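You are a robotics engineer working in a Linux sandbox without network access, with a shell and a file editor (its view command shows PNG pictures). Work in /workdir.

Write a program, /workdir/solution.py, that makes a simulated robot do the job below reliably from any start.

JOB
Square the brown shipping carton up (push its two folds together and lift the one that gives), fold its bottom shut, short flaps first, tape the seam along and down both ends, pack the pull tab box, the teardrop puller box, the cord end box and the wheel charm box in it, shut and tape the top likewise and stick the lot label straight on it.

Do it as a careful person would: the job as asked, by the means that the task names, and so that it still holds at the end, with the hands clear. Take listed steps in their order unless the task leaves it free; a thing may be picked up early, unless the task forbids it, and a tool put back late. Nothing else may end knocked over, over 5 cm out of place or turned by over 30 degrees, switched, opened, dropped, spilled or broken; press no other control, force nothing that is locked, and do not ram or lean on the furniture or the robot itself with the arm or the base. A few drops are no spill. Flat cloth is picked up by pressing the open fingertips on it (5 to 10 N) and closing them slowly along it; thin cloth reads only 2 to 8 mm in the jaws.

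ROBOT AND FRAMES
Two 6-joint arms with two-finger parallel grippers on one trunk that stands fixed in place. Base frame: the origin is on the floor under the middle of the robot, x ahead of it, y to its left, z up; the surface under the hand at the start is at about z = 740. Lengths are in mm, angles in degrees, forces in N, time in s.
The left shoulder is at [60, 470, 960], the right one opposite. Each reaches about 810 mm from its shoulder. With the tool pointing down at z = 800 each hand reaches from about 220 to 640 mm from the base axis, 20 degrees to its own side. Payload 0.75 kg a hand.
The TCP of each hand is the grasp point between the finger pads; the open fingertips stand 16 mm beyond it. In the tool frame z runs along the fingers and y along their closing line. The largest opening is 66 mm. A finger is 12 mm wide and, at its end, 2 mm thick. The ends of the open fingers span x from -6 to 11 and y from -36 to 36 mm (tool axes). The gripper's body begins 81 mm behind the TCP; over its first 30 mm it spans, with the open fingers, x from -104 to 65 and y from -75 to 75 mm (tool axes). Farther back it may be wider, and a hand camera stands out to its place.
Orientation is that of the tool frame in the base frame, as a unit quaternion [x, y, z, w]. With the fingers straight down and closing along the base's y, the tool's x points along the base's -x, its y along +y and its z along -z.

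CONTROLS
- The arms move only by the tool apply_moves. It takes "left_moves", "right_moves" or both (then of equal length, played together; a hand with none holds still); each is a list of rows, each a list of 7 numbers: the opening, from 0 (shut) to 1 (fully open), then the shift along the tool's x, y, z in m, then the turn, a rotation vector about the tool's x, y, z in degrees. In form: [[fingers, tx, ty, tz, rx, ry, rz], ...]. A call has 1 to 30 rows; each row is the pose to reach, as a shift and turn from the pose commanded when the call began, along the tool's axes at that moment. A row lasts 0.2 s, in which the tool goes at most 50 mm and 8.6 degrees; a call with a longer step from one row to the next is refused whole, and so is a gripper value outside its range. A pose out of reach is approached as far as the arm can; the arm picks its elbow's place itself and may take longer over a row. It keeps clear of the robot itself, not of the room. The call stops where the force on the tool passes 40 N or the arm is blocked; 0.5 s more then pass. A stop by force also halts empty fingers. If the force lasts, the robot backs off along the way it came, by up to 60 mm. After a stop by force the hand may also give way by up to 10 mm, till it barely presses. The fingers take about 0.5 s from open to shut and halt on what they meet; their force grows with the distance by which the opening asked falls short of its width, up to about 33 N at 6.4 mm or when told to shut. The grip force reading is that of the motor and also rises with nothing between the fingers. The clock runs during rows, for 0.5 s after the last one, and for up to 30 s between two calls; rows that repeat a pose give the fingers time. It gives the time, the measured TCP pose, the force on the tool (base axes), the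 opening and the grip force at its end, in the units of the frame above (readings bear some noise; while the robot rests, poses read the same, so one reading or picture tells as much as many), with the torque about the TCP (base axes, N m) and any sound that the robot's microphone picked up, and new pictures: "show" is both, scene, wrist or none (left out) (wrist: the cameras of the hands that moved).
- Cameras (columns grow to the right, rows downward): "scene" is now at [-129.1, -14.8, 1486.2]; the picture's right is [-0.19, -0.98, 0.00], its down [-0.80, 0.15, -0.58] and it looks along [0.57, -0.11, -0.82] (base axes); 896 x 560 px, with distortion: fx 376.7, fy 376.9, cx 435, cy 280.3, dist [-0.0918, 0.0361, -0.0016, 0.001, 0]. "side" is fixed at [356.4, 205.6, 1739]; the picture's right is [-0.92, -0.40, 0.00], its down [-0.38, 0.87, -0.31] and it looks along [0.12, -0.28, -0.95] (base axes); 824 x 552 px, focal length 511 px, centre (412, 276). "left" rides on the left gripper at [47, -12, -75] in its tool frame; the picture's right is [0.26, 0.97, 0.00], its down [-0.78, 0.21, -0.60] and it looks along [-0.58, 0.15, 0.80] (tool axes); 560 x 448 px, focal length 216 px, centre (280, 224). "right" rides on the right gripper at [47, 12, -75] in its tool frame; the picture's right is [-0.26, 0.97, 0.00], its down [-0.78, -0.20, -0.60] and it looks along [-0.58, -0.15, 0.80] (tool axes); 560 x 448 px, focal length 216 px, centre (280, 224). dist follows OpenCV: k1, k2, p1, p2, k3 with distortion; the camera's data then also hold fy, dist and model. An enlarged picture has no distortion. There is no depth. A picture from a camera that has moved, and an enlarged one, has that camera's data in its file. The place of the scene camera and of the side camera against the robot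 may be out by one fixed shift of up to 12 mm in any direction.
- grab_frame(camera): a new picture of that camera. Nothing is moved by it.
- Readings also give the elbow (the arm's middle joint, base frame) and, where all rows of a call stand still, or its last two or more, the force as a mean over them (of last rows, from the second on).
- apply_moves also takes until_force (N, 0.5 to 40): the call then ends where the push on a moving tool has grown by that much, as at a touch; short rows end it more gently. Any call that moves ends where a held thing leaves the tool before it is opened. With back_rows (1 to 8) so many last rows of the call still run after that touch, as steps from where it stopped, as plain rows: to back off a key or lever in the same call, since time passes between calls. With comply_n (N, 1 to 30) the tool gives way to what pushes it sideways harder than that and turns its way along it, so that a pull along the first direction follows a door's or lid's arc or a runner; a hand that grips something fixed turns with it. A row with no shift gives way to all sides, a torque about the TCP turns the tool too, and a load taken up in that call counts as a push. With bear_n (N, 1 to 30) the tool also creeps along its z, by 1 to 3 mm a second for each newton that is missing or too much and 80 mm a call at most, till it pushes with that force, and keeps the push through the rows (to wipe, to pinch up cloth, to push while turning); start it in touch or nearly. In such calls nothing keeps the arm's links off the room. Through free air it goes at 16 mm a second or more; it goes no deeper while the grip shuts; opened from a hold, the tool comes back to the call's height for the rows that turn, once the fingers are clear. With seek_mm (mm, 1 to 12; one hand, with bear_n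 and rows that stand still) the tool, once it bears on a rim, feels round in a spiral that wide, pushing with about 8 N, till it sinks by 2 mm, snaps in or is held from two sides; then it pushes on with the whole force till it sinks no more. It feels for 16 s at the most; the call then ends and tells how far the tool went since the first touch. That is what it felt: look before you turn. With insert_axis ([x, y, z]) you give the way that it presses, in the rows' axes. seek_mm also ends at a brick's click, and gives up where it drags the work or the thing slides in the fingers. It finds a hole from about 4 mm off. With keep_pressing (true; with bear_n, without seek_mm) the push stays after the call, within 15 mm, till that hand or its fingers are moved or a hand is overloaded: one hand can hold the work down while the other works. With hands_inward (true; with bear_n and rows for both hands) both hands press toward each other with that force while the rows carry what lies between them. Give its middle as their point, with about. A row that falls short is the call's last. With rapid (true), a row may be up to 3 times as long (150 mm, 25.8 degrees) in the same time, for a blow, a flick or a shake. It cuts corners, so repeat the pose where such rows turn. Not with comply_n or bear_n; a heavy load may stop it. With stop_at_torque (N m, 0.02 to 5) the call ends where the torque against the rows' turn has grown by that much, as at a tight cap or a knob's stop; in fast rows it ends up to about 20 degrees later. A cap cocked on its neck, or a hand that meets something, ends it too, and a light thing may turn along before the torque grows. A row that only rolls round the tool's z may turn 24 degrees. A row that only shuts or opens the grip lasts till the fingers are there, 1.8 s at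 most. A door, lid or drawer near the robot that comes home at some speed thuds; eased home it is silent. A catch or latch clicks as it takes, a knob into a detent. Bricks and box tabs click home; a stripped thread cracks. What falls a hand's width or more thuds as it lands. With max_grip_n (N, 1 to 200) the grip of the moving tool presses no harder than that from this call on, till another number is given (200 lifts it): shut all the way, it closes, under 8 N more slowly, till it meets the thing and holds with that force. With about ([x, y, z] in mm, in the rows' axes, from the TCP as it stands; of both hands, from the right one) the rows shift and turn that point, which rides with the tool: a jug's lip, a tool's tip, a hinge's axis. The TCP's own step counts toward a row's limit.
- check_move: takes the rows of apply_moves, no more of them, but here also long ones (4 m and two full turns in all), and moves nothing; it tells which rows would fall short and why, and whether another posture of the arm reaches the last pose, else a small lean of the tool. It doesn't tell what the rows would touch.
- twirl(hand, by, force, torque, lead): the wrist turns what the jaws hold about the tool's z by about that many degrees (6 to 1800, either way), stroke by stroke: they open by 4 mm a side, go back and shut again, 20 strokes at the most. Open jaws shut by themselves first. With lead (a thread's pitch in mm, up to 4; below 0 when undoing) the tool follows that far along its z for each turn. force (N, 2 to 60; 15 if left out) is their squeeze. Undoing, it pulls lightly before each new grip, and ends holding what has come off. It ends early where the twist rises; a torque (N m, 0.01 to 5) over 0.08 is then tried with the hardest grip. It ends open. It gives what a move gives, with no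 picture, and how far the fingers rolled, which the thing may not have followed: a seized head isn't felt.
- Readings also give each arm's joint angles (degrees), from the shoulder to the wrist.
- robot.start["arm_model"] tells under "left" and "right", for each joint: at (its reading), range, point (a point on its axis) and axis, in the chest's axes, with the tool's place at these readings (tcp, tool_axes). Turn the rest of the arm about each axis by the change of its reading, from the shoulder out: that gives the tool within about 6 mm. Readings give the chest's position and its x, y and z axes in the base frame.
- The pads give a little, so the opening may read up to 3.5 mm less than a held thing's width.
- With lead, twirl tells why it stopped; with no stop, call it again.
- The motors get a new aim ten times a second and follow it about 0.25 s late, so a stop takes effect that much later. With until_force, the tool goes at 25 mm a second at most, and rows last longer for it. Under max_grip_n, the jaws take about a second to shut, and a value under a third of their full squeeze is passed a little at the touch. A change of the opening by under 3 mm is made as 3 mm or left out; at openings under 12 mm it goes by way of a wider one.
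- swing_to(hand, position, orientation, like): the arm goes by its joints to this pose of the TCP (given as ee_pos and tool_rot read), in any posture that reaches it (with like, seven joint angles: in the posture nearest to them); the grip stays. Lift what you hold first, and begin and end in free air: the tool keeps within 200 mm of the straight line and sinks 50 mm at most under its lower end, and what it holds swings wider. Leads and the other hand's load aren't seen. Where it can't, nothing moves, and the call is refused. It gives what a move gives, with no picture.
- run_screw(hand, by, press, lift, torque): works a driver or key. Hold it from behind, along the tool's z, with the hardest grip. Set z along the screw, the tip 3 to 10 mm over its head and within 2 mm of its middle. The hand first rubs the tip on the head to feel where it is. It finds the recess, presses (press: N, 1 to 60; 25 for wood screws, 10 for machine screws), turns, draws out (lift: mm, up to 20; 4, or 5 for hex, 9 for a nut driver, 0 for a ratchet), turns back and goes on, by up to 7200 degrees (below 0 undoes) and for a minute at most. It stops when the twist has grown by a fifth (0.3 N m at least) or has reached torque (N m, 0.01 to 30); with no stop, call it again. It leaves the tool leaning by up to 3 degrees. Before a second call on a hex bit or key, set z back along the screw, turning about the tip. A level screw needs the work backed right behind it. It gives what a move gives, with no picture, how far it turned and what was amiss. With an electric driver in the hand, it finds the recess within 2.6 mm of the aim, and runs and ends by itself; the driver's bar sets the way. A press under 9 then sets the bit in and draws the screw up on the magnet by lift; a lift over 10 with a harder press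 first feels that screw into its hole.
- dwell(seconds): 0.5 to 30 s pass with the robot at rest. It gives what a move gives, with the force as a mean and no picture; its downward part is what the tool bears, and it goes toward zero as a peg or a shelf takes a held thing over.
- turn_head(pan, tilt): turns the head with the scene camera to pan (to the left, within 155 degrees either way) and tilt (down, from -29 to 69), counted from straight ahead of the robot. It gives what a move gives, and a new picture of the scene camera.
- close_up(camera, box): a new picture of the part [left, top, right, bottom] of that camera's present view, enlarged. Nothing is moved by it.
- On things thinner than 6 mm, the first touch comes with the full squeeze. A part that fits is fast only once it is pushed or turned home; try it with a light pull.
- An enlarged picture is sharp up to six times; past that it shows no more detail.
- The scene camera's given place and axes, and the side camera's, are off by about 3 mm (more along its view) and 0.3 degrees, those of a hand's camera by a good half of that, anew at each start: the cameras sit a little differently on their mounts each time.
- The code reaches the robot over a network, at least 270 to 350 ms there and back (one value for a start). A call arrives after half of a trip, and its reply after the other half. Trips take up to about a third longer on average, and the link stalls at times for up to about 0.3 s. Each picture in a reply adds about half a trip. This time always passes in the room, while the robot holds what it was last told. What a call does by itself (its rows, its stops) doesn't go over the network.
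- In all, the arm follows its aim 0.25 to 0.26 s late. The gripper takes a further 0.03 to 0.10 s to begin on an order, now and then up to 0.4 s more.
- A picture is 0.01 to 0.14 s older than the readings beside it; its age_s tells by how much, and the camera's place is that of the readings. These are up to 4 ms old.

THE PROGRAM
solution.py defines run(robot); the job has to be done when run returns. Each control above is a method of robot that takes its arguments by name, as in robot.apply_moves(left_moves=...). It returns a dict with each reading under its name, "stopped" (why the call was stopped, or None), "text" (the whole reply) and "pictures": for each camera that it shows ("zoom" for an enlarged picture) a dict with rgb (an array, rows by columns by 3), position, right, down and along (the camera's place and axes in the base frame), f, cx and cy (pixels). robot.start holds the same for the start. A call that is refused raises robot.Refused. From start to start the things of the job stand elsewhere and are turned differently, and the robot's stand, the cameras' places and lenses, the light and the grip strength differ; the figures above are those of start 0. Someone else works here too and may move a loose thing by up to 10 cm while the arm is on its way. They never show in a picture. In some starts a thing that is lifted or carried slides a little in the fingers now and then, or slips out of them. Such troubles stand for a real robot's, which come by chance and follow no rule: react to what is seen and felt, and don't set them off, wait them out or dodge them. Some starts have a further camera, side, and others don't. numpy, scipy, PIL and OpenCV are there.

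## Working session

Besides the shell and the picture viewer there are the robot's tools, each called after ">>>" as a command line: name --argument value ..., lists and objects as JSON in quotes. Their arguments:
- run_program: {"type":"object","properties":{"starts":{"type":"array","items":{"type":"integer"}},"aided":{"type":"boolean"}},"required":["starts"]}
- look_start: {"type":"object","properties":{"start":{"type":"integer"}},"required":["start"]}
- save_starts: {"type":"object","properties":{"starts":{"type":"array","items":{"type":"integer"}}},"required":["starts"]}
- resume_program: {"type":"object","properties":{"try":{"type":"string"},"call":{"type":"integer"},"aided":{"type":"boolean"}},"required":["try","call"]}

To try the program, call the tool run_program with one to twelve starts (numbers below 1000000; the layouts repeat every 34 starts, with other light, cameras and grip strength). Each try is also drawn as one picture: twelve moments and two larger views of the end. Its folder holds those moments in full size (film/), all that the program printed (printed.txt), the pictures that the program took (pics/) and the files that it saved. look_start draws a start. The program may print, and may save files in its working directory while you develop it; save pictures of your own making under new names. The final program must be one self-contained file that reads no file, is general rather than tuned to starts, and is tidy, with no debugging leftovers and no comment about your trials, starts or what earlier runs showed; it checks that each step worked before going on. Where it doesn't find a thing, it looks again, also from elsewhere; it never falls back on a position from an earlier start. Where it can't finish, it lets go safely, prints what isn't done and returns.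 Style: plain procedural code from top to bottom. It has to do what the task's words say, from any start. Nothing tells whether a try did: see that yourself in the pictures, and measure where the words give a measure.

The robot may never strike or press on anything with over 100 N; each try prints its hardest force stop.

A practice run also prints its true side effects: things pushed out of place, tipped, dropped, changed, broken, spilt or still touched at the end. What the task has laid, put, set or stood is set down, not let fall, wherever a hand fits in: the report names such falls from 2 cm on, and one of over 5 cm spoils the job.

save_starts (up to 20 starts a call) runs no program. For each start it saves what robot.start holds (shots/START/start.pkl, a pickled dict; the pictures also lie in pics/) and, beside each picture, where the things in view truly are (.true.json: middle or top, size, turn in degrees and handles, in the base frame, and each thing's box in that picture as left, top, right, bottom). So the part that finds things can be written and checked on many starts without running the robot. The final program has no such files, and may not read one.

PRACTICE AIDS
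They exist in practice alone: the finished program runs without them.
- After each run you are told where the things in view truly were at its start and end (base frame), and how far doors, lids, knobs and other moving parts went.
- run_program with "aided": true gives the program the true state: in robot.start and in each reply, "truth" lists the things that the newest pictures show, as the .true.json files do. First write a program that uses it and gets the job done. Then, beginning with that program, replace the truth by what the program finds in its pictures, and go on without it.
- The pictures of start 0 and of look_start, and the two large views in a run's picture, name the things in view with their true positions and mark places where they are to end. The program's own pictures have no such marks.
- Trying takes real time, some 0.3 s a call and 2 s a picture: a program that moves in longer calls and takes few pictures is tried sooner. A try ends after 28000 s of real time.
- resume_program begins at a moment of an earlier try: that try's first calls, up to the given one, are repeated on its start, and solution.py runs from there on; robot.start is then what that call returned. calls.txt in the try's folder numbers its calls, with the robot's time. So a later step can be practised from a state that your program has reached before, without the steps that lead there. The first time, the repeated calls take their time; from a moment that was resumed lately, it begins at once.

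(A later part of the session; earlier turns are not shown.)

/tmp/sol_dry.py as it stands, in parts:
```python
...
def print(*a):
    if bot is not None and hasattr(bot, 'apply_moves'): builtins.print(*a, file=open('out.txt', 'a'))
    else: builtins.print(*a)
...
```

>>> run_program --starts '[121,122,123,124,125,126,127,128,129,130,131,132]'

```text
start 121: the program ran to its end; ended at 1262 s after 618 calls; force stops 0; side effects: none; picture: runs/110_start121/film.png
truly, at the start (base frame, mm): pull tab box middle [327.0, 38.0, 757.0], turned 39.0 degrees; brown shipping carton inside top [423.0, -199.0, 818.0], turned -106.0 degrees; teardrop puller box middle [334.0, 141.0, 757.0], turned 162.0 degrees; cord end box middle [499.0, 40.0, 757.0], turned 68.0 degrees; wheel charm box middle [468.0, 157.0, 757.0], turned -35.0 degrees; lot label middle [601.0, 37.0, 815.0], turned -90.0 degrees; brown shipping carton left bottom flap middle [394.0, -154.0, 748.0], turned to 0.0 degrees (shut 90.0, open 0.0); brown shipping carton front bottom flap middle [381.0, -187.0, 742.0], turned to 0.0 degrees (shut 90.0, open 0.0); label feeder middle [627.0, 37.0, 777.0], turned -90.0 degrees; brown shipping carton left wall middle [471.0, -176.0, 748.0], turned to 2.0 degrees (shut 90.0, open 0.0); brown shipping carton back bottom flap middle [340.0, -331.0, 751.0], turned to 0.0 degrees (shut 90.0, open 0.0); brown shipping carton right bottom flap middle [334.0, -366.0, 744.0], turned to -0.0 degrees (shut 90.0, open 0.0); brown shipping carton back wall middle [421.0, -354.0, 751.0], turned to 178.0 degrees (shut 90.0, open 0.0); brown shipping carton left top flap middle [548.0, -198.0, 748.0], turned to 0.0 degrees (shut 90.0, open 0.0);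 brown shipping carton front top flap middle [542.0, -233.0, 742.0], turned to 0.0 degrees (shut 90.0, open 0.0)
truly, at the end (base frame, mm): brown shipping carton middle [462.0, -149.0, 787.0], turned -84.0 degrees; pull tab box middle [384.0, -93.0, 764.0], turned -170.0 degrees; brown shipping carton inside top [385.0, -156.0, 748.0], turned -84.0 degrees; teardrop puller box middle [390.0, -160.0, 760.0], turned -173.0 degrees; cord end box middle [380.0, -90.0, 798.0], turned 7.0 degrees; wheel charm box middle [387.0, -161.0, 794.0], turned 7.0 degrees; lot label middle [416.0, -158.0, 835.0], turned -174.0 degrees; red tape gun middle [443.0, -614.0, 769.0], turned 24.0 degrees; brown shipping carton right top flap middle [392.0, -233.0, 829.0], turned to 89.9 degrees (shut 90.0, open 0.0); brown shipping carton right wall middle [397.0, -270.0, 787.0], turned to 87.7 degrees (shut 90.0, open 0.0); brown shipping carton back top flap middle [348.0, -166.0, 833.0], turned to 90.0 degrees (shut 90.0, open 0.0); brown shipping carton back wall middle [310.0, -170.0, 787.0], turned to 92.3 degrees (shut 90.0, open 0.0)
truly, parts that move: brown shipping carton left bottom flap turns from 90 (shut) to 0 (open) degrees: 0 at the start, 0 to 90.4 on the way, 89.7 at the end; brown shipping carton front bottom flap turns from 90 (shut) to 0 (open) degrees: 0 at the start, -0.3 to 90.3 on the way, 90 at the end; brown shipping carton left wall turns from 90 (shut) to 0 (open) degrees: 2 at the start, 2 to 134.4 on the way, 87.7 at the end; brown shipping carton back bottom flap turns from 90 (shut) to 0 (open) degrees: 0 at the start, -8.7 to 90.3 on the way, 90 at the end; brown shipping carton right bottom flap turns from 90 (shut) to 0 (open) degrees: -0 at the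 start, -0 to 152.5 on the way, 89.7 at the end; brown shipping carton back wall turns from 90 (shut) to 0 (open) degrees: 178 at the start, 45 to 178 on the way, 92.3 at the end; brown shipping carton left top flap turns from 90 (shut) to 0 (open) degrees: 0 at the start, 0 to 90 on the way, 89.9 at the end; brown shipping carton front top flap turns from 90 (shut) to 0 (open) degrees: 0 at the start, -1.8 to 90.3 on the way, 90.2 at the end
The carton is packed, taped and labelled.

start 122: the program ran to its end; ended at 1327 s after 620 calls; force stops 0; side effects: none; picture: runs/110_start122/film.png
truly, at the start (base frame, mm): brown shipping carton middle [449.0, -268.0, 742.0], turned -70.0 degrees; pull tab box middle [326.0, -18.0, 757.0], turned 177.0 degrees; brown shipping carton inside top [412.0, -282.0, 818.0], turned -70.0 degrees; teardrop puller box middle [314.0, 89.0, 757.0], turned -65.0 degrees; cord end box middle [507.0, 2.0, 757.0], turned 108.0 degrees; wheel charm box middle [453.0, 132.0, 757.0], turned -36.0 degrees; lot label middle [598.0, 69.0, 815.0], turned -90.0 degrees; brown shipping carton left bottom flap middle [362.0, -263.0, 748.0], turned to 0.0 degrees (shut 90.0, open 0.0); brown shipping carton left wall middle [437.0, -235.0, 748.0], turned to 2.0 degrees (shut 90.0, open 0.0); brown shipping carton front bottom flap middle [371.0, -297.0, 742.0], turned to 0.0 degrees (shut 90.0, open 0.0); brown shipping carton left top flap middle [512.0, -207.0, 748.0], turned to 0.0 degrees (shut 90.0, open 0.0); brown shipping carton front top flap middle [528.0, -239.0, 742.0], turned to 0.0 degrees (shut 90.0, open 0.0); label feeder middle [624.0, 69.0, 777.0], turned -90.0 degrees; brown shipping carton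 back bottom flap middle [423.0, -437.0, 751.0], turned to 0.0 degrees (shut 90.0, open 0.0); brown shipping carton back wall middle [501.0, -408.0, 751.0], turned to 178.0 degrees (shut 90.0, open 0.0); brown shipping carton back top flap middle [580.0, -379.0, 751.0], turned to 0.0 degrees (shut 90.0, open 0.0)
truly, at the end (base frame, mm): brown shipping carton middle [454.0, -120.0, 787.0], turned -83.0 degrees; pull tab box middle [374.0, -62.0, 764.0], turned -174.0 degrees; brown shipping carton inside top [378.0, -129.0, 748.0], turned -83.0 degrees; teardrop puller box middle [383.0, -127.0, 760.0], turned 5.0 degrees; cord end box middle [370.0, -62.0, 798.0], turned -176.0 degrees; wheel charm box middle [377.0, -130.0, 794.0], turned 6.0 degrees; lot label middle [408.0, -128.0, 835.0], turned -174.0 degrees; red tape gun middle [452.0, -607.0, 769.0], turned 13.0 degrees; brown shipping carton right wall middle [390.0, -239.0, 787.0], turned to 90.4 degrees (shut 90.0, open 0.0); brown shipping carton right top flap middle [386.0, -201.0, 829.0], turned to 89.9 degrees (shut 90.0, open 0.0)
truly, parts that move: brown shipping carton left bottom flap turns from 90 (shut) to 0 (open) degrees: 0 at the start, 0 to 90 on the way, 89.7 at the end; brown shipping carton left wall turns from 90 (shut) to 0 (open) degrees: 2 at the start, 2 to 134.6 on the way, 90.4 at the end; brown shipping carton front bottom flap turns from 90 (shut) to 0 (open) degrees: 0 at the start, -1.5 to 90.3 on the way, 90 at the end; brown shipping carton left top flap turns from 90 (shut) to 0 (open) degrees: 0 at the start, 0 to 91.1 on the way, 89.9 at the end; brown shipping carton front top flap turns from 90 (shut) to 0 (open) degrees: 0 at the start, 0 to 90.3 on the way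, 90.2 at the end; brown shipping carton back bottom flap turns from 90 (shut) to 0 (open) degrees: 0 at the start, -8.9 to 90.3 on the way, 90 at the end; brown shipping carton back wall turns from 90 (shut) to 0 (open) degrees: 178 at the start, 45 to 178 on the way, 89.6 at the end; brown shipping carton back top flap turns from 90 (shut) to 0 (open) degrees: 0 at the start, -2.7 to 90.3 on the way, 90 at the end
Trying again, as there is no room to grip the wheel charm box.
The carton is packed, taped and labelled.

start 123: the program ran to its end; ended at 1225 s after 590 calls; force stops 0; side effects: none; picture: runs/110_start123/film.png
truly, at the start (base frame, mm): pull tab box middle [312.0, -8.0, 757.0], turned -109.0 degrees; brown shipping carton inside top [398.0, -215.0, 818.0], turned -118.0 degrees; teardrop puller box middle [315.0, 148.0, 757.0], turned -82.0 degrees; cord end box middle [478.0, -8.0, 757.0], turned 48.0 degrees; wheel charm box middle [491.0, 132.0, 757.0], turned -58.0 degrees; lot label middle [605.0, 58.0, 815.0], turned -108.0 degrees; brown shipping carton left bottom flap middle [379.0, -165.0, 748.0], turned to 0.0 degrees (shut 90.0, open 0.0); brown shipping carton front bottom flap middle [359.0, -194.0, 742.0], turned to 0.0 degrees (shut 90.0, open 0.0); brown shipping carton left wall middle [449.0, -203.0, 748.0], turned to 2.0 degrees (shut 90.0, open 0.0); brown shipping carton back bottom flap middle [288.0, -327.0, 751.0], turned to 0.0 degrees (shut 90.0, open 0.0); brown shipping carton back wall middle [362.0, -366.0, 751.0], turned to 178.0 degrees (shut 90.0, open 0.0); brown shipping carton right bottom flap middle [275.0, -359.0, 744.0], turned to -0.0 degrees (shut 90.0, open 0.0); brown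 shipping carton left top flap middle [520.0, -240.0, 748.0], turned to 0.0 degrees (shut 90.0, open 0.0); brown shipping carton front top flap middle [506.0, -273.0, 742.0], turned to 0.0 degrees (shut 90.0, open 0.0); brown shipping carton back top flap middle [436.0, -406.0, 751.0], turned to 0.0 degrees (shut 90.0, open 0.0)
truly, at the end (base frame, mm): brown shipping carton middle [452.0, -66.0, 787.0], turned -68.0 degrees; pull tab box middle [357.0, -35.0, 764.0], turned 20.0 degrees; brown shipping carton inside top [380.0, -94.0, 748.0], turned -68.0 degrees; teardrop puller box middle [383.0, -97.0, 760.0], turned 20.0 degrees; cord end box middle [352.0, -35.0, 798.0], turned -160.0 degrees; wheel charm box middle [384.0, -97.0, 794.0], turned 19.0 degrees; lot label middle [413.0, -90.0, 835.0], turned -158.0 degrees; red tape gun middle [448.0, -632.0, 769.0], turned 4.0 degrees
truly, parts that move: brown shipping carton left bottom flap turns from 90 (shut) to 0 (open) degrees: 0 at the start, 0 to 90 on the way, 89.7 at the end; brown shipping carton front bottom flap turns from 90 (shut) to 0 (open) degrees: 0 at the start, -0.4 to 90.3 on the way, 90 at the end; brown shipping carton left wall turns from 90 (shut) to 0 (open) degrees: 2 at the start, 2 to 134.8 on the way, 90.6 at the end; brown shipping carton back bottom flap turns from 90 (shut) to 0 (open) degrees: 0 at the start, -9.1 to 90.3 on the way, 90 at the end; brown shipping carton back wall turns from 90 (shut) to 0 (open) degrees: 178 at the start, 45 to 178 on the way, 89.4 at the end; brown shipping carton right bottom flap turns from 90 (shut) to 0 (open) degrees: -0 at the start, -0 to 150 on the way, 89.7 at the end; brown shipping carton left top flap turns from 90 (shut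) to 0 (open) degrees: 0 at the start, 0 to 92.2 on the way, 89.9 at the end; brown shipping carton front top flap turns from 90 (shut) to 0 (open) degrees: 0 at the start, -0.7 to 90.3 on the way, 90.3 at the end
The carton is packed, taped and labelled.

start 124: the program ran to its end; ended at 1282 s after 601 calls; force stops 0; side effects: none; picture: runs/110_start124/film.png
truly, at the start (base frame, mm): brown shipping carton middle [429.0, -127.0, 742.0], turned -73.0 degrees; pull tab box middle [373.0, 64.0, 757.0], turned -39.0 degrees; brown shipping carton inside top [391.0, -138.0, 818.0], turned -73.0 degrees; teardrop puller box middle [369.0, 189.0, 757.0], turned 152.0 degrees; cord end box middle [531.0, 53.0, 757.0], turned -1.0 degrees; wheel charm box middle [492.0, 165.0, 757.0], turned 21.0 degrees; lot label middle [647.0, 98.0, 815.0], turned -91.0 degrees; brown shipping carton left bottom flap middle [342.0, -116.0, 748.0], turned to 0.0 degrees (shut 90.0, open 0.0); brown shipping carton front bottom flap middle [348.0, -151.0, 742.0], turned to 0.0 degrees (shut 90.0, open 0.0); brown shipping carton left wall middle [419.0, -93.0, 748.0], turned to 2.0 degrees (shut 90.0, open 0.0); brown shipping carton left top flap middle [495.0, -70.0, 748.0], turned to 0.0 degrees (shut 90.0, open 0.0); brown shipping carton back bottom flap middle [392.0, -294.0, 751.0], turned to 0.0 degrees (shut 90.0, open 0.0); brown shipping carton front top flap middle [509.0, -103.0, 742.0], turned to 0.0 degrees (shut 90.0, open 0.0); brown shipping carton back wall middle [472.0, -270.0, 751.0], turned to 178.0 degrees (shut 90.0, open 0.0); brown shipping carton back top flap middle [552.0, -246.0, 751.0], turned to 0.0 degrees (shut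 90.0, open 0.0); label feeder middle [673.0, 97.0, 777.0], turned -91.0 degrees
truly, at the end (base frame, mm): brown shipping carton middle [462.0, -103.0, 787.0], turned -82.0 degrees; pull tab box middle [381.0, -44.0, 764.0], turned 8.0 degrees; brown shipping carton inside top [385.0, -113.0, 748.0], turned -82.0 degrees; teardrop puller box middle [389.0, -109.0, 760.0], turned -174.0 degrees; cord end box middle [379.0, -41.0, 798.0], turned 6.0 degrees; wheel charm box middle [389.0, -108.0, 794.0], turned 5.0 degrees; lot label middle [416.0, -110.0, 835.0], turned -172.0 degrees; red tape gun middle [509.0, -501.0, 769.0], turned 20.0 degrees; brown shipping carton right wall middle [400.0, -221.0, 787.0], turned to 91.8 degrees (shut 90.0, open 0.0); brown shipping carton right top flap middle [396.0, -183.0, 829.0], turned to 89.9 degrees (shut 90.0, open 0.0)
truly, parts that move: brown shipping carton left bottom flap turns from 90 (shut) to 0 (open) degrees: 0 at the start, 0 to 90 on the way, 89.7 at the end; brown shipping carton front bottom flap turns from 90 (shut) to 0 (open) degrees: 0 at the start, -4 to 90.3 on the way, 90 at the end; brown shipping carton left wall turns from 90 (shut) to 0 (open) degrees: 2 at the start, 2 to 133.7 on the way, 91.8 at the end; brown shipping carton left top flap turns from 90 (shut) to 0 (open) degrees: 0 at the start, 0 to 90 on the way, 89.9 at the end; brown shipping carton back bottom flap turns from 90 (shut) to 0 (open) degrees: 0 at the start, -9 to 90.3 on the way, 90 at the end; brown shipping carton front top flap turns from 90 (shut) to 0 (open) degrees: 0 at the start, 0 to 90.3 on the way, 90.2 at the end; brown shipping carton back wall turns from 90 (shut) to 0 (open) degrees: 178 at the start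, 45.4 to 178 on the way, 88.2 at the end; brown shipping carton back top flap turns from 90 (shut) to 0 (open) degrees: 0 at the start, -3.6 to 90.3 on the way, 90.1 at the end
The carton is packed, taped and labelled.

start 125: the program ran to its end; ended at 1394 s after 657 calls; force stops 0; side effects: none; picture: runs/110_start125/film.png
truly, at the start (base frame, mm): brown shipping carton middle [384.0, -215.0, 742.0], turned -90.0 degrees; pull tab box middle [326.0, 35.0, 757.0], turned -44.0 degrees; brown shipping carton inside top [344.0, -214.0, 818.0], turned -90.0 degrees; teardrop puller box middle [316.0, 152.0, 757.0], turned -64.0 degrees; cord end box middle [498.0, -9.0, 757.0], turned 121.0 degrees; wheel charm box middle [489.0, 157.0, 757.0], turned 130.0 degrees; lot label middle [604.0, 65.0, 815.0], turned -90.0 degrees; brown shipping carton left wall middle [384.0, -180.0, 748.0], turned to 2.0 degrees (shut 90.0, open 0.0); brown shipping carton left bottom flap middle [304.0, -179.0, 748.0], turned to 0.0 degrees (shut 90.0, open 0.0); brown shipping carton front bottom flap middle [300.0, -214.0, 742.0], turned to 0.0 degrees (shut 90.0, open 0.0); brown shipping carton left top flap middle [464.0, -180.0, 748.0], turned to 0.0 degrees (shut 90.0, open 0.0); brown shipping carton front top flap middle [468.0, -215.0, 742.0], turned to 0.0 degrees (shut 90.0, open 0.0); brown shipping carton back wall middle [383.0, -365.0, 751.0], turned to 178.0 degrees (shut 90.0, open 0.0); brown shipping carton back bottom flap middle [299.0, -364.0, 751.0], turned to 0.0 degrees (shut 90.0, open 0.0); brown shipping carton back top flap middle [467.0, -365.0, 751.0], turned to 0.0 degrees (shut 90.0, open 0.0); label feeder middle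 [630.0, 65.0, 777.0], turned -90.0 degrees
truly, at the end (base frame, mm): brown shipping carton middle [464.0, -125.0, 787.0], turned -83.0 degrees; pull tab box middle [385.0, -66.0, 764.0], turned 4.0 degrees; brown shipping carton inside top [388.0, -134.0, 748.0], turned -83.0 degrees; teardrop puller box middle [394.0, -132.0, 760.0], turned 3.0 degrees; cord end box middle [381.0, -66.0, 798.0], turned -175.0 degrees; wheel charm box middle [387.0, -134.0, 794.0], turned -177.0 degrees; lot label middle [417.0, -131.0, 835.0], turned -174.0 degrees; red tape gun middle [460.0, -565.0, 769.0], turned 29.0 degrees; brown shipping carton right wall middle [401.0, -242.0, 787.0], turned to 91.7 degrees (shut 90.0, open 0.0); brown shipping carton right top flap middle [397.0, -204.0, 829.0], turned to 89.9 degrees (shut 90.0, open 0.0)
truly, parts that move: brown shipping carton left wall turns from 90 (shut) to 0 (open) degrees: 2 at the start, 2 to 135 on the way, 91.7 at the end; brown shipping carton left bottom flap turns from 90 (shut) to 0 (open) degrees: 0 at the start, 0 to 90 on the way, 89.7 at the end; brown shipping carton front bottom flap turns from 90 (shut) to 0 (open) degrees: 0 at the start, -0.3 to 90.3 on the way, 90 at the end; brown shipping carton left top flap turns from 90 (shut) to 0 (open) degrees: 0 at the start, 0 to 90 on the way, 89.9 at the end; brown shipping carton front top flap turns from 90 (shut) to 0 (open) degrees: 0 at the start, -0.1 to 90.3 on the way, 90.3 at the end; brown shipping carton back wall turns from 90 (shut) to 0 (open) degrees: 178 at the start, 45 to 178 on the way, 88.3 at the end; brown shipping carton back bottom flap turns from 90 (shut) to 0 (open) degrees: 0 at the start, -8.9 to 90.3 on the way,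 90 at the end; brown shipping carton back top flap turns from 90 (shut) to 0 (open) degrees: 0 at the start, -1.8 to 90.3 on the way, 90 at the end
Trying again, as the lip of the carton was not felt.
The carton is packed, taped and labelled.

start 126: the program ran to its end; ended at 1196 s after 566 calls; force stops 0; side effects: none; picture: runs/110_start126/film.png
truly, at the start (base frame, mm): brown shipping carton middle [478.0, -77.0, 742.0], turned -113.0 degrees; pull tab box middle [345.0, 125.0, 757.0], turned -6.0 degrees; brown shipping carton inside top [441.0, -62.0, 818.0], turned -113.0 degrees; teardrop puller box middle [347.0, 278.0, 757.0], turned 17.0 degrees; cord end box middle [485.0, 189.0, 757.0], turned 7.0 degrees; wheel charm box middle [472.0, 304.0, 757.0], turned -127.0 degrees; lot label middle [600.0, 175.0, 815.0], turned -98.0 degrees; label feeder middle [626.0, 171.0, 777.0], turned -98.0 degrees; brown shipping carton front bottom flap middle [401.0, -45.0, 742.0], turned to 0.0 degrees (shut 90.0, open 0.0); brown shipping carton left bottom flap middle [418.0, -14.0, 748.0], turned to 0.0 degrees (shut 90.0, open 0.0); brown shipping carton back bottom flap middle [343.0, -183.0, 751.0], turned to 0.0 degrees (shut 90.0, open 0.0); brown shipping carton left wall middle [491.0, -45.0, 748.0], turned to 2.0 degrees (shut 90.0, open 0.0); brown shipping carton back wall middle [420.0, -216.0, 751.0], turned to 178.0 degrees (shut 90.0, open 0.0); brown shipping carton left top flap middle [565.0, -76.0, 748.0], turned to 0.0 degrees (shut 90.0, open 0.0); brown shipping carton front top flap middle [555.0, -110.0, 742.0], turned to 0.0 degrees (shut 90.0, open 0.0); brown shipping carton back top flap middle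 [498.0, -248.0, 751.0], turned to 0.0 degrees (shut 90.0, open 0.0)
truly, at the end (base frame, mm): brown shipping carton middle [451.0, -69.0, 787.0], turned -68.0 degrees; pull tab box middle [360.0, -33.0, 764.0], turned 21.0 degrees; teardrop puller box middle [383.0, -97.0, 760.0], turned 22.0 degrees; cord end box middle [355.0, -34.0, 798.0], turned 19.0 degrees; wheel charm box middle [379.0, -99.0, 794.0], turned -158.0 degrees; lot label middle [417.0, -94.0, 835.0], turned -158.0 degrees; red tape gun middle [451.0, -477.0, 769.0], turned 3.0 degrees
truly, parts that move: brown shipping carton front bottom flap turns from 90 (shut) to 0 (open) degrees: 0 at the start, -1.5 to 90.3 on the way, 90 at the end; brown shipping carton left bottom flap turns from 90 (shut) to 0 (open) degrees: 0 at the start, 0 to 90.7 on the way, 89.7 at the end; brown shipping carton back bottom flap turns from 90 (shut) to 0 (open) degrees: 0 at the start, -9 to 90.3 on the way, 90 at the end; brown shipping carton left wall turns from 90 (shut) to 0 (open) degrees: 2 at the start, 2 to 135 on the way, 90.6 at the end; brown shipping carton back wall turns from 90 (shut) to 0 (open) degrees: 178 at the start, 45 to 178 on the way, 89.4 at the end; brown shipping carton left top flap turns from 90 (shut) to 0 (open) degrees: 0 at the start, 0 to 94.1 on the way, 90 at the end; brown shipping carton front top flap turns from 90 (shut) to 0 (open) degrees: 0 at the start, -0.4 to 90.3 on the way, 90.3 at the end; brown shipping carton back top flap turns from 90 (shut) to 0 (open) degrees: 0 at the start, -2.1 to 90.3 on the way, 90.1 at the end
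The carton is packed, taped and labelled.

start 127: the program ran to its end; ended at 1314 s after 615 calls; force stops 0; side effects: none; picture: runs/110_start127/film.png
truly, at the start (base frame, mm): brown shipping carton middle [409.0, -194.0, 742.0], turned -82.0 degrees; pull tab box middle [324.0, -6.0, 757.0], turned 154.0 degrees; brown shipping carton inside top [370.0, -199.0, 818.0], turned -82.0 degrees; teardrop puller box middle [313.0, 160.0, 757.0], turned -163.0 degrees; cord end box middle [468.0, 26.0, 757.0], turned -25.0 degrees; wheel charm box middle [461.0, 145.0, 757.0], turned 61.0 degrees; lot label middle [603.0, 80.0, 815.0], turned -96.0 degrees; brown shipping carton left bottom flap middle [325.0, -170.0, 748.0], turned to 0.0 degrees (shut 90.0, open 0.0); brown shipping carton left wall middle [404.0, -159.0, 748.0], turned to 2.0 degrees (shut 90.0, open 0.0); brown shipping carton front bottom flap middle [326.0, -205.0, 742.0], turned to 0.0 degrees (shut 90.0, open 0.0); brown shipping carton left top flap middle [484.0, -149.0, 748.0], turned to 0.0 degrees (shut 90.0, open 0.0); brown shipping carton front top flap middle [492.0, -183.0, 742.0], turned to 0.0 degrees (shut 90.0, open 0.0); brown shipping carton back bottom flap middle [346.0, -354.0, 751.0], turned to 0.0 degrees (shut 90.0, open 0.0); brown shipping carton back wall middle [429.0, -343.0, 751.0], turned to 178.0 degrees (shut 90.0, open 0.0); brown shipping carton back top flap middle [512.0, -332.0, 751.0], turned to 0.0 degrees (shut 90.0, open 0.0); label feeder middle [629.0, 77.0, 777.0], turned -96.0 degrees
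truly, at the end (base frame, mm): brown shipping carton middle [463.0, -107.0, 787.0], turned -83.0 degrees; pull tab box middle [385.0, -54.0, 764.0], turned -172.0 degrees; brown shipping carton inside top [387.0, -117.0, 748.0], turned -83.0 degrees; teardrop puller box middle [390.0, -120.0, 760.0], turned -172.0 degrees; cord end box middle [382.0, -53.0, 798.0], turned 8.0 degrees; wheel charm box middle [387.0, -122.0, 794.0], turned -173.0 degrees; lot label middle [419.0, -119.0, 835.0], turned -173.0 degrees; red tape gun middle [449.0, -564.0, 769.0], turned -2.0 degrees; brown shipping carton right wall middle [401.0, -229.0, 787.0], turned to 88.9 degrees (shut 90.0, open 0.0); brown shipping carton right top flap middle [395.0, -191.0, 829.0], turned to 89.9 degrees (shut 90.0, open 0.0)
truly, parts that move: brown shipping carton left bottom flap turns from 90 (shut) to 0 (open) degrees: 0 at the start, 0 to 90.1 on the way, 89.7 at the end; brown shipping carton left wall turns from 90 (shut) to 0 (open) degrees: 2 at the start, 2 to 135 on the way, 88.9 at the end; brown shipping carton front bottom flap turns from 90 (shut) to 0 (open) degrees: 0 at the start, -1.5 to 90.3 on the way, 90 at the end; brown shipping carton left top flap turns from 90 (shut) to 0 (open) degrees: 0 at the start, 0 to 90 on the way, 89.9 at the end; brown shipping carton front top flap turns from 90 (shut) to 0 (open) degrees: 0 at the start, -0.3 to 90.3 on the way, 90.2 at the end; brown shipping carton back bottom flap turns from 90 (shut) to 0 (open) degrees: 0 at the start, -9.2 to 90.3 on the way, 90 at the end; brown shipping carton back wall turns from 90 (shut) to 0 (open) degrees: 178 at the start, 45 to 178 on the way, 91.1 at the end; brown shipping carton back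 top flap turns from 90 (shut) to 0 (open) degrees: 0 at the start, -1.8 to 90.3 on the way, 90 at the end
The carton is packed, taped and labelled.

start 128: the program ran to its end; ended at 1365 s after 649 calls; force stops 0; side effects: none; picture: runs/110_start128/film.png
truly, at the start (base frame, mm): brown shipping carton middle [470.0, -140.0, 742.0], turned -90.0 degrees; pull tab box middle [414.0, 38.0, 757.0], turned 84.0 degrees; brown shipping carton inside top [430.0, -140.0, 818.0], turned -90.0 degrees; teardrop puller box middle [350.0, 158.0, 757.0], turned 150.0 degrees; cord end box middle [527.0, 57.0, 757.0], turned -22.0 degrees; wheel charm box middle [518.0, 153.0, 757.0], turned 1.0 degrees; lot label middle [654.0, 115.0, 815.0], turned -90.0 degrees; brown shipping carton left bottom flap middle [390.0, -105.0, 748.0], turned to 0.0 degrees (shut 90.0, open 0.0); brown shipping carton front bottom flap middle [386.0, -140.0, 742.0], turned to 0.0 degrees (shut 90.0, open 0.0); brown shipping carton left wall middle [470.0, -105.0, 748.0], turned to 2.0 degrees (shut 90.0, open 0.0); brown shipping carton back bottom flap middle [386.0, -290.0, 751.0], turned to 0.0 degrees (shut 90.0, open 0.0); brown shipping carton left top flap middle [550.0, -105.0, 748.0], turned to 0.0 degrees (shut 90.0, open 0.0); brown shipping carton back wall middle [470.0, -290.0, 751.0], turned to 178.0 degrees (shut 90.0, open 0.0); brown shipping carton front top flap middle [554.0, -140.0, 742.0], turned to 0.0 degrees (shut 90.0, open 0.0); brown shipping carton back top flap middle [554.0, -290.0, 751.0], turned to 0.0 degrees (shut 90.0, open 0.0); label feeder middle [680.0, 115.0, 777.0], turned -90.0 degrees
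truly, at the end (base frame, mm): brown shipping carton middle [454.0, -63.0, 787.0], turned -68.0 degrees; pull tab box middle [365.0, -34.0, 764.0], turned -156.0 degrees; brown shipping carton inside top [383.0, -92.0, 748.0], turned -68.0 degrees; teardrop puller box middle [388.0, -95.0, 760.0], turned -157.0 degrees; cord end box middle [364.0, -31.0, 798.0], turned 23.0 degrees; wheel charm box middle [388.0, -96.0, 794.0], turned 22.0 degrees; lot label middle [412.0, -81.0, 835.0], turned -158.0 degrees; red tape gun middle [506.0, -536.0, 769.0], turned 12.0 degrees
truly, parts that move: brown shipping carton left bottom flap turns from 90 (shut) to 0 (open) degrees: 0 at the start, 0 to 90 on the way, 89.7 at the end; brown shipping carton front bottom flap turns from 90 (shut) to 0 (open) degrees: 0 at the start, -0.2 to 90.3 on the way, 90 at the end; brown shipping carton left wall turns from 90 (shut) to 0 (open) degrees: 2 at the start, 2 to 135 on the way, 89.2 at the end; brown shipping carton back bottom flap turns from 90 (shut) to 0 (open) degrees: 0 at the start, -8.7 to 90.3 on the way, 90 at the end; brown shipping carton left top flap turns from 90 (shut) to 0 (open) degrees: 0 at the start, 0 to 90 on the way, 89.9 at the end; brown shipping carton back wall turns from 90 (shut) to 0 (open) degrees: 178 at the start, 45 to 178 on the way, 90.8 at the end; brown shipping carton front top flap turns from 90 (shut) to 0 (open) degrees: 0 at the start, -3 to 90.3 on the way, 90.3 at the end; brown shipping carton back top flap turns from 90 (shut) to 0 (open) degrees: 0 at the start, -1.6 to 90.3 on the way, 90 at the end
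Trying again, as there is no room to grip the cord end box.
The carton is packed, taped and labelled.

start 129: the program ran to its end; ended at 1246 s after 599 calls; force stops 0; side effects: none; picture: runs/110_start129/film.png
truly, at the start (base frame, mm): brown shipping carton middle [413.0, -130.0, 742.0], turned -95.0 degrees; pull tab box middle [299.0, 132.0, 757.0], turned -64.0 degrees; brown shipping carton inside top [373.0, -127.0, 818.0], turned -95.0 degrees; teardrop puller box middle [299.0, 277.0, 757.0], turned -96.0 degrees; cord end box middle [458.0, 186.0, 757.0], turned 2.0 degrees; wheel charm box middle [462.0, 280.0, 757.0], turned -137.0 degrees; lot label middle [594.0, 174.0, 815.0], turned -93.0 degrees; brown shipping carton left bottom flap middle [336.0, -89.0, 748.0], turned to 0.0 degrees (shut 90.0, open 0.0); brown shipping carton front bottom flap middle [329.0, -124.0, 742.0], turned to 0.0 degrees (shut 90.0, open 0.0); brown shipping carton left wall middle [416.0, -95.0, 748.0], turned to 2.0 degrees (shut 90.0, open 0.0); brown shipping carton left top flap middle [495.0, -102.0, 748.0], turned to 0.0 degrees (shut 90.0, open 0.0); brown shipping carton front top flap middle [496.0, -137.0, 742.0], turned to 0.0 degrees (shut 90.0, open 0.0); brown shipping carton back bottom flap middle [318.0, -273.0, 751.0], turned to 0.0 degrees (shut 90.0, open 0.0); brown shipping carton back wall middle [401.0, -280.0, 751.0], turned to 178.0 degrees (shut 90.0, open 0.0); brown shipping carton back top flap middle [485.0, -286.0, 751.0], turned to 0.0 degrees (shut 90.0, open 0.0); label feeder middle [620.0, 172.0, 777.0], turned -93.0 degrees
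truly, at the end (base frame, mm): brown shipping carton middle [446.0, -59.0, 787.0], turned -68.0 degrees; pull tab box middle [356.0, -29.0, 764.0], turned 26.0 degrees; brown shipping carton inside top [375.0, -87.0, 748.0], turned -68.0 degrees; teardrop puller box middle [380.0, -90.0, 760.0], turned -159.0 degrees; cord end box middle [353.0, -27.0, 798.0], turned 22.0 degrees; wheel charm box middle [377.0, -90.0, 794.0], turned -158.0 degrees; lot label middle [408.0, -82.0, 835.0], turned -157.0 degrees; red tape gun middle [476.0, -453.0, 769.0], turned -10.0 degrees
truly, parts that move: brown shipping carton left bottom flap turns from 90 (shut) to 0 (open) degrees: 0 at the start, -1 to 90.1 on the way, 89.7 at the end; brown shipping carton front bottom flap turns from 90 (shut) to 0 (open) degrees: 0 at the start, -0.9 to 90.3 on the way, 90 at the end; brown shipping carton left wall turns from 90 (shut) to 0 (open) degrees: 2 at the start, 2 to 135 on the way, 89.2 at the end; brown shipping carton left top flap turns from 90 (shut) to 0 (open) degrees: 0 at the start, 0 to 90 on the way, 89.9 at the end; brown shipping carton front top flap turns from 90 (shut) to 0 (open) degrees: 0 at the start, -0.7 to 90.3 on the way, 90.3 at the end; brown shipping carton back bottom flap turns from 90 (shut) to 0 (open) degrees: 0 at the start, -8.9 to 90.4 on the way, 90 at the end; brown shipping carton back wall turns from 90 (shut) to 0 (open) degrees: 178 at the start, 45 to 178 on the way, 90.8 at the end; brown shipping carton back top flap turns from 90 (shut) to 0 (open) degrees: 0 at the start, -1.5 to 90.3 on the way, 90.1 at the end
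The carton is packed, taped and labelled.

start 130: the program ran to its end; ended at 1526 s after 704 calls; force stops 0; side effects: none; picture: runs/110_start130/film.png
truly, at the start (base frame, mm): brown shipping carton middle [471.0, -109.0, 742.0], turned -63.0 degrees; pull tab box middle [404.0, 72.0, 757.0], turned 35.0 degrees; brown shipping carton inside top [435.0, -128.0, 818.0], turned -63.0 degrees; teardrop puller box middle [372.0, 194.0, 757.0], turned 41.0 degrees; cord end box middle [528.0, 76.0, 757.0], turned -180.0 degrees; wheel charm box middle [521.0, 168.0, 757.0], turned 6.0 degrees; lot label middle [640.0, 75.0, 815.0], turned -107.0 degrees; brown shipping carton left bottom flap middle [383.0, -115.0, 748.0], turned to 0.0 degrees (shut 90.0, open 0.0); brown shipping carton front bottom flap middle [396.0, -148.0, 742.0], turned to 0.0 degrees (shut 90.0, open 0.0); brown shipping carton left wall middle [454.0, -78.0, 748.0], turned to 2.0 degrees (shut 90.0, open 0.0); brown shipping carton back bottom flap middle [465.0, -281.0, 751.0], turned to 0.0 degrees (shut 90.0, open 0.0); brown shipping carton left top flap middle [525.0, -41.0, 748.0], turned to 0.0 degrees (shut 90.0, open 0.0); brown shipping carton front top flap middle [545.0, -71.0, 742.0], turned to 0.0 degrees (shut 90.0, open 0.0); brown shipping carton back wall middle [539.0, -242.0, 751.0], turned to 178.0 degrees (shut 90.0, open 0.0); label feeder middle [664.0, 68.0, 777.0], turned -107.0 degrees
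truly, at the end (base frame, mm): brown shipping carton middle [459.0, -67.0, 787.0], turned -70.0 degrees; pull tab box middle [366.0, -29.0, 764.0], turned 20.0 degrees; brown shipping carton inside top [387.0, -93.0, 748.0], turned -70.0 degrees; teardrop puller box middle [389.0, -91.0, 760.0], turned 18.0 degrees; cord end box middle [362.0, -29.0, 798.0], turned -162.0 degrees; wheel charm box middle [390.0, -91.0, 794.0], turned 17.0 degrees; lot label middle [414.0, -82.0, 835.0], turned -159.0 degrees; red tape gun middle [524.0, -538.0, 769.0], turned -1.0 degrees
truly, parts that move: brown shipping carton left bottom flap turns from 90 (shut) to 0 (open) degrees: 0 at the start, 0 to 90 on the way, 89.7 at the end; brown shipping carton front bottom flap turns from 90 (shut) to 0 (open) degrees: 0 at the start, -3.5 to 90.3 on the way, 90 at the end; brown shipping carton left wall turns from 90 (shut) to 0 (open) degrees: 2 at the start, 2 to 132.4 on the way, 91.7 at the end; brown shipping carton back bottom flap turns from 90 (shut) to 0 (open) degrees: 0 at the start, -8.9 to 90.3 on the way, 90 at the end; brown shipping carton left top flap turns from 90 (shut) to 0 (open) degrees: 0 at the start, 0 to 90 on the way, 89.9 at the end; brown shipping carton front top flap turns from 90 (shut) to 0 (open) degrees: 0 at the start, -0.3 to 90.3 on the way, 90.2 at the end; brown shipping carton back wall turns from 90 (shut) to 0 (open) degrees: 178 at the start, 45.9 to 178 on the way, 88.3 at the end; brown shipping carton right bottom flap turns from 90 (shut) to 0 (open) degrees: -0 at the start, -0.5 to 150.7 on the way, 89.7 at the end
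Trying again, as the tape gun slipped out of the hand.
Trying again, as a pose was out of reach.
The hands were held up, as a pose was out of reach.
The hands were held up, as a pose was out of reach.
The carton is packed, taped and labelled.

start 131: the program ran to its end; ended at 1235 s after 590 calls; force stops 0; side effects: none; picture: runs/110_start131/film.png
truly, at the start (base frame, mm): brown shipping carton middle [514.0, -35.0, 742.0], turned -92.0 degrees; pull tab box middle [355.0, 142.0, 757.0], turned -127.0 degrees; brown shipping carton inside top [474.0, -34.0, 818.0], turned -92.0 degrees; teardrop puller box middle [342.0, 263.0, 757.0], turned 54.0 degrees; cord end box middle [557.0, 146.0, 757.0], turned -133.0 degrees; wheel charm box middle [495.0, 263.0, 757.0], turned 129.0 degrees; lot label middle [654.0, 215.0, 815.0], turned -90.0 degrees; brown shipping carton left bottom flap middle [435.0, 2.0, 748.0], turned to 0.0 degrees (shut 90.0, open 0.0); brown shipping carton front bottom flap middle [430.0, -33.0, 742.0], turned to 0.0 degrees (shut 90.0, open 0.0); brown shipping carton back bottom flap middle [425.0, -182.0, 751.0], turned to 0.0 degrees (shut 90.0, open 0.0); brown shipping carton left wall middle [515.0, 0.0, 748.0], turned to 2.0 degrees (shut 90.0, open 0.0); brown shipping carton right bottom flap middle [428.0, -218.0, 744.0], turned to -0.0 degrees (shut 90.0, open 0.0); brown shipping carton back wall middle [509.0, -185.0, 751.0], turned to 178.0 degrees (shut 90.0, open 0.0); brown shipping carton left top flap middle [595.0, -3.0, 748.0], turned to 0.0 degrees (shut 90.0, open 0.0); brown shipping carton front top flap middle [597.0, -38.0, 742.0], turned to 0.0 degrees (shut 90.0, open 0.0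); brown shipping carton back top flap middle [592.0, -188.0, 751.0], turned to 0.0 degrees (shut 90.0, open 0.0)
truly, at the end (base frame, mm): brown shipping carton middle [455.0, -61.0, 787.0], turned -68.0 degrees; pull tab box middle [363.0, -28.0, 764.0], turned 21.0 degrees; brown shipping carton inside top [383.0, -89.0, 748.0], turned -68.0 degrees; teardrop puller box middle [386.0, -90.0, 760.0], turned -160.0 degrees; cord end box middle [360.0, -29.0, 798.0], turned -158.0 degrees; wheel charm box middle [387.0, -91.0, 794.0], turned -160.0 degrees; lot label middle [414.0, -83.0, 835.0], turned -158.0 degrees; red tape gun middle [516.0, -487.0, 769.0], turned 8.0 degrees
truly, parts that move: brown shipping carton left bottom flap turns from 90 (shut) to 0 (open) degrees: 0 at the start, -0.4 to 90.2 on the way, 89.7 at the end; brown shipping carton front bottom flap turns from 90 (shut) to 0 (open) degrees: 0 at the start, -1.2 to 90.3 on the way, 90 at the end; brown shipping carton back bottom flap turns from 90 (shut) to 0 (open) degrees: 0 at the start, -8.9 to 90.3 on the way, 90 at the end; brown shipping carton left wall turns from 90 (shut) to 0 (open) degrees: 2 at the start, 2 to 135 on the way, 89.2 at the end; brown shipping carton right bottom flap turns from 90 (shut) to 0 (open) degrees: -0 at the start, -0.6 to 156 on the way, 89.7 at the end; brown shipping carton back wall turns from 90 (shut) to 0 (open) degrees: 178 at the start, 45 to 178 on the way, 90.8 at the end; brown shipping carton left top flap turns from 90 (shut) to 0 (open) degrees: 0 at the start, 0 to 91.5 on the way, 90 at the end; brown shipping carton front top flap turns from 90 (shut) to 0 (open) degrees: 0 at the start, -0.6 to 90.3 on the way, 90.3 at the end
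The carton is packed, taped and labelled.

start 132: the program ran to its end; ended at 1263 s after 601 calls; force stops 0; side effects: none; picture: runs/110_start132/film.png
truly, at the start (base frame, mm): brown shipping carton middle [435.0, -147.0, 742.0], turned -108.0 degrees; pull tab box middle [347.0, 94.0, 757.0], turned -113.0 degrees; brown shipping carton inside top [397.0, -134.0, 818.0], turned -108.0 degrees; teardrop puller box middle [312.0, 238.0, 757.0], turned 115.0 degrees; cord end box middle [504.0, 85.0, 757.0], turned -108.0 degrees; wheel charm box middle [469.0, 199.0, 757.0], turned -174.0 degrees; lot label middle [599.0, 164.0, 815.0], turned -85.0 degrees; brown shipping carton left bottom flap middle [370.0, -89.0, 748.0], turned to 0.0 degrees (shut 90.0, open 0.0); brown shipping carton front bottom flap middle [355.0, -121.0, 742.0], turned to 0.0 degrees (shut 90.0, open 0.0); brown shipping carton left wall middle [446.0, -113.0, 748.0], turned to 2.0 degrees (shut 90.0, open 0.0); brown shipping carton back bottom flap middle [309.0, -263.0, 751.0], turned to 0.0 degrees (shut 90.0, open 0.0); brown shipping carton back wall middle [389.0, -289.0, 751.0], turned to 178.0 degrees (shut 90.0, open 0.0); brown shipping carton left top flap middle [522.0, -138.0, 748.0], turned to 0.0 degrees (shut 90.0, open 0.0); brown shipping carton front top flap middle [515.0, -172.0, 742.0], turned to 0.0 degrees (shut 90.0, open 0.0); brown shipping carton back top flap middle [469.0, -315.0, 751.0], turned to 0.0 degrees (shut 90.0, open 0.0); label feeder middle [625.0, 167.0, 777.0], turned -85.0 degrees
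truly, at the end (base frame, mm): brown shipping carton middle [448.0, -72.0, 787.0], turned -69.0 degrees; pull tab box middle [359.0, -34.0, 764.0], turned 22.0 degrees; brown shipping carton inside top [377.0, -99.0, 748.0], turned -69.0 degrees; teardrop puller box middle [380.0, -98.0, 760.0], turned -159.0 degrees; cord end box middle [358.0, -35.0, 798.0], turned 21.0 degrees; wheel charm box middle [377.0, -101.0, 794.0], turned 22.0 degrees; lot label middle [409.0, -89.0, 835.0], turned -159.0 degrees; red tape gun middle [468.0, -536.0, 769.0], turned -4.0 degrees
truly, parts that move: brown shipping carton left bottom flap turns from 90 (shut) to 0 (open) degrees: 0 at the start, 0 to 91.2 on the way, 89.7 at the end; brown shipping carton front bottom flap turns from 90 (shut) to 0 (open) degrees: 0 at the start, -1.5 to 90.4 on the way, 90 at the end; brown shipping carton left wall turns from 90 (shut) to 0 (open) degrees: 2 at the start, 2 to 135 on the way, 89.7 at the end; brown shipping carton back bottom flap turns from 90 (shut) to 0 (open) degrees: 0 at the start, -8.8 to 90.4 on the way, 90 at the end; brown shipping carton back wall turns from 90 (shut) to 0 (open) degrees: 178 at the start, 45 to 178 on the way, 90.3 at the end; brown shipping carton left top flap turns from 90 (shut) to 0 (open) degrees: 0 at the start, 0 to 90 on the way, 89.9 at the end; brown shipping carton front top flap turns from 90 (shut) to 0 (open) degrees: 0 at the start, -0.5 to 90.3 on the way, 90.3 at the end; brown shipping carton back top flap turns from 90 (shut) to 0 (open) degrees: 0 at the start, -2.3 to 90.4 on the way, 90.1 at the end
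The carton is packed, taped and labelled.
```

```bash
cd /workdir && cp solution.py final_0100.py && ls runs/110_start121 runs/110_start121/film | head -40 && cat runs/110_start130/printed.txt
```

```text
runs/110_start121:
calls.txt
film
film.png
pics
printed.txt
solution.py

runs/110_start121/film:
00_0s.png
01_36s.png
02_94s.png
03_137s.png
04_194s.png
05_307s.png
06_427s.png
07_655s.png
08_769s.png
09_900s.png
10_1116s.png
11_1262s.png
Trying again, as the tape gun slipped out of the hand.
Trying again, as a pose was out of reach.
The hands were held up, as a pose was out of reach.
The hands were held up, as a pose was out of reach.
The carton is packed, taped and labelled.
```

View /workdir/runs/110_start130/film.png

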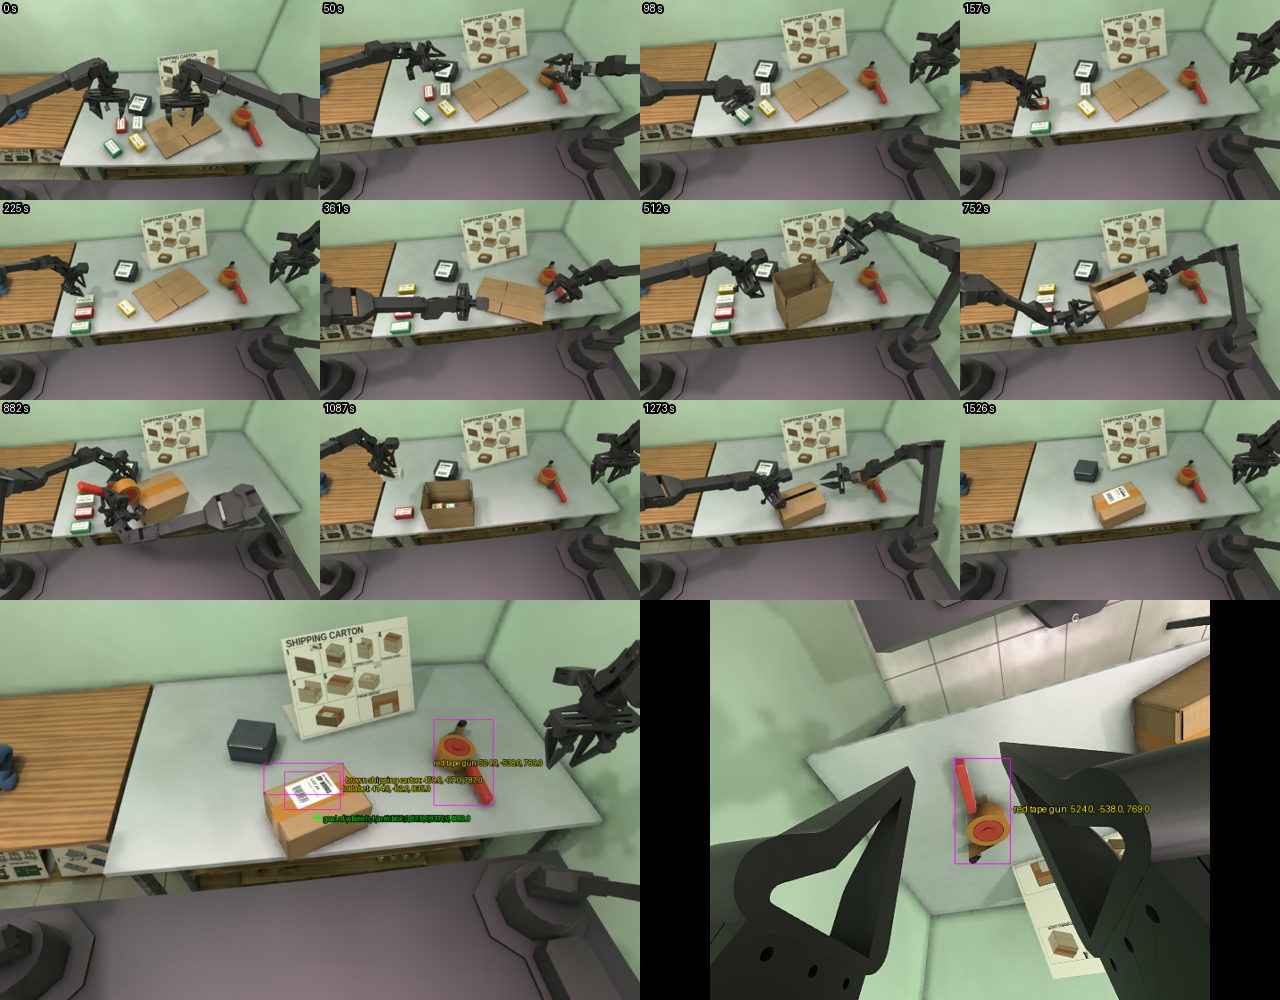

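```bash
cd /workdir && ls runs/110_start130/pics | grep png | tail -14; cat > /tmp/ends.py <<'E'
import sys,glob,cv2,numpy as np
run=sys.argv[1]
tiles=[]
for d in sorted(glob.glob(f'runs/{run}_start*')):
    im=cv2.imread(d+'/film.png')
    a=cv2.resize(im[740:880,240:400],None,fx=2,fy=2,interpolation=cv2.INTER_CUBIC)
    b=cv2.resize(im[640:780,1090:1210],None,fx=2,fy=2,interpolation=cv2.INTER_CUBIC)
    f=sorted(glob.glob(d+'/film/*.png'))[-1]
    g=cv2.imread(f); print(d,g.shape)
    t=np.hstack([a,b]); cv2.putText(t,d[-3:],(4,18),0,.6,(255,255,255),2)
    tiles.append(t)
while len(tiles)%3: tiles.append(tiles[0]*0)
cv2.imwrite('v/ends.png',np.vstack([np.hstack(tiles[i:i+3]) for i in range(0,len(tiles),3)]))
E
python3 /tmp/ends.py 110 | head -2
```

```text
713_zoom.png
721_zoom.png
722_zoom.png
724_zoom.png
725_zoom.png
728_zoom.png
729_zoom.png
730_zoom.png
731_zoom.png
735_zoom.png
746_zoom.png
749_zoom.png
764_zoom.png
765_zoom.png
runs/110_start121 (400, 640, 3)
runs/110_start122 (400, 640, 3)
```

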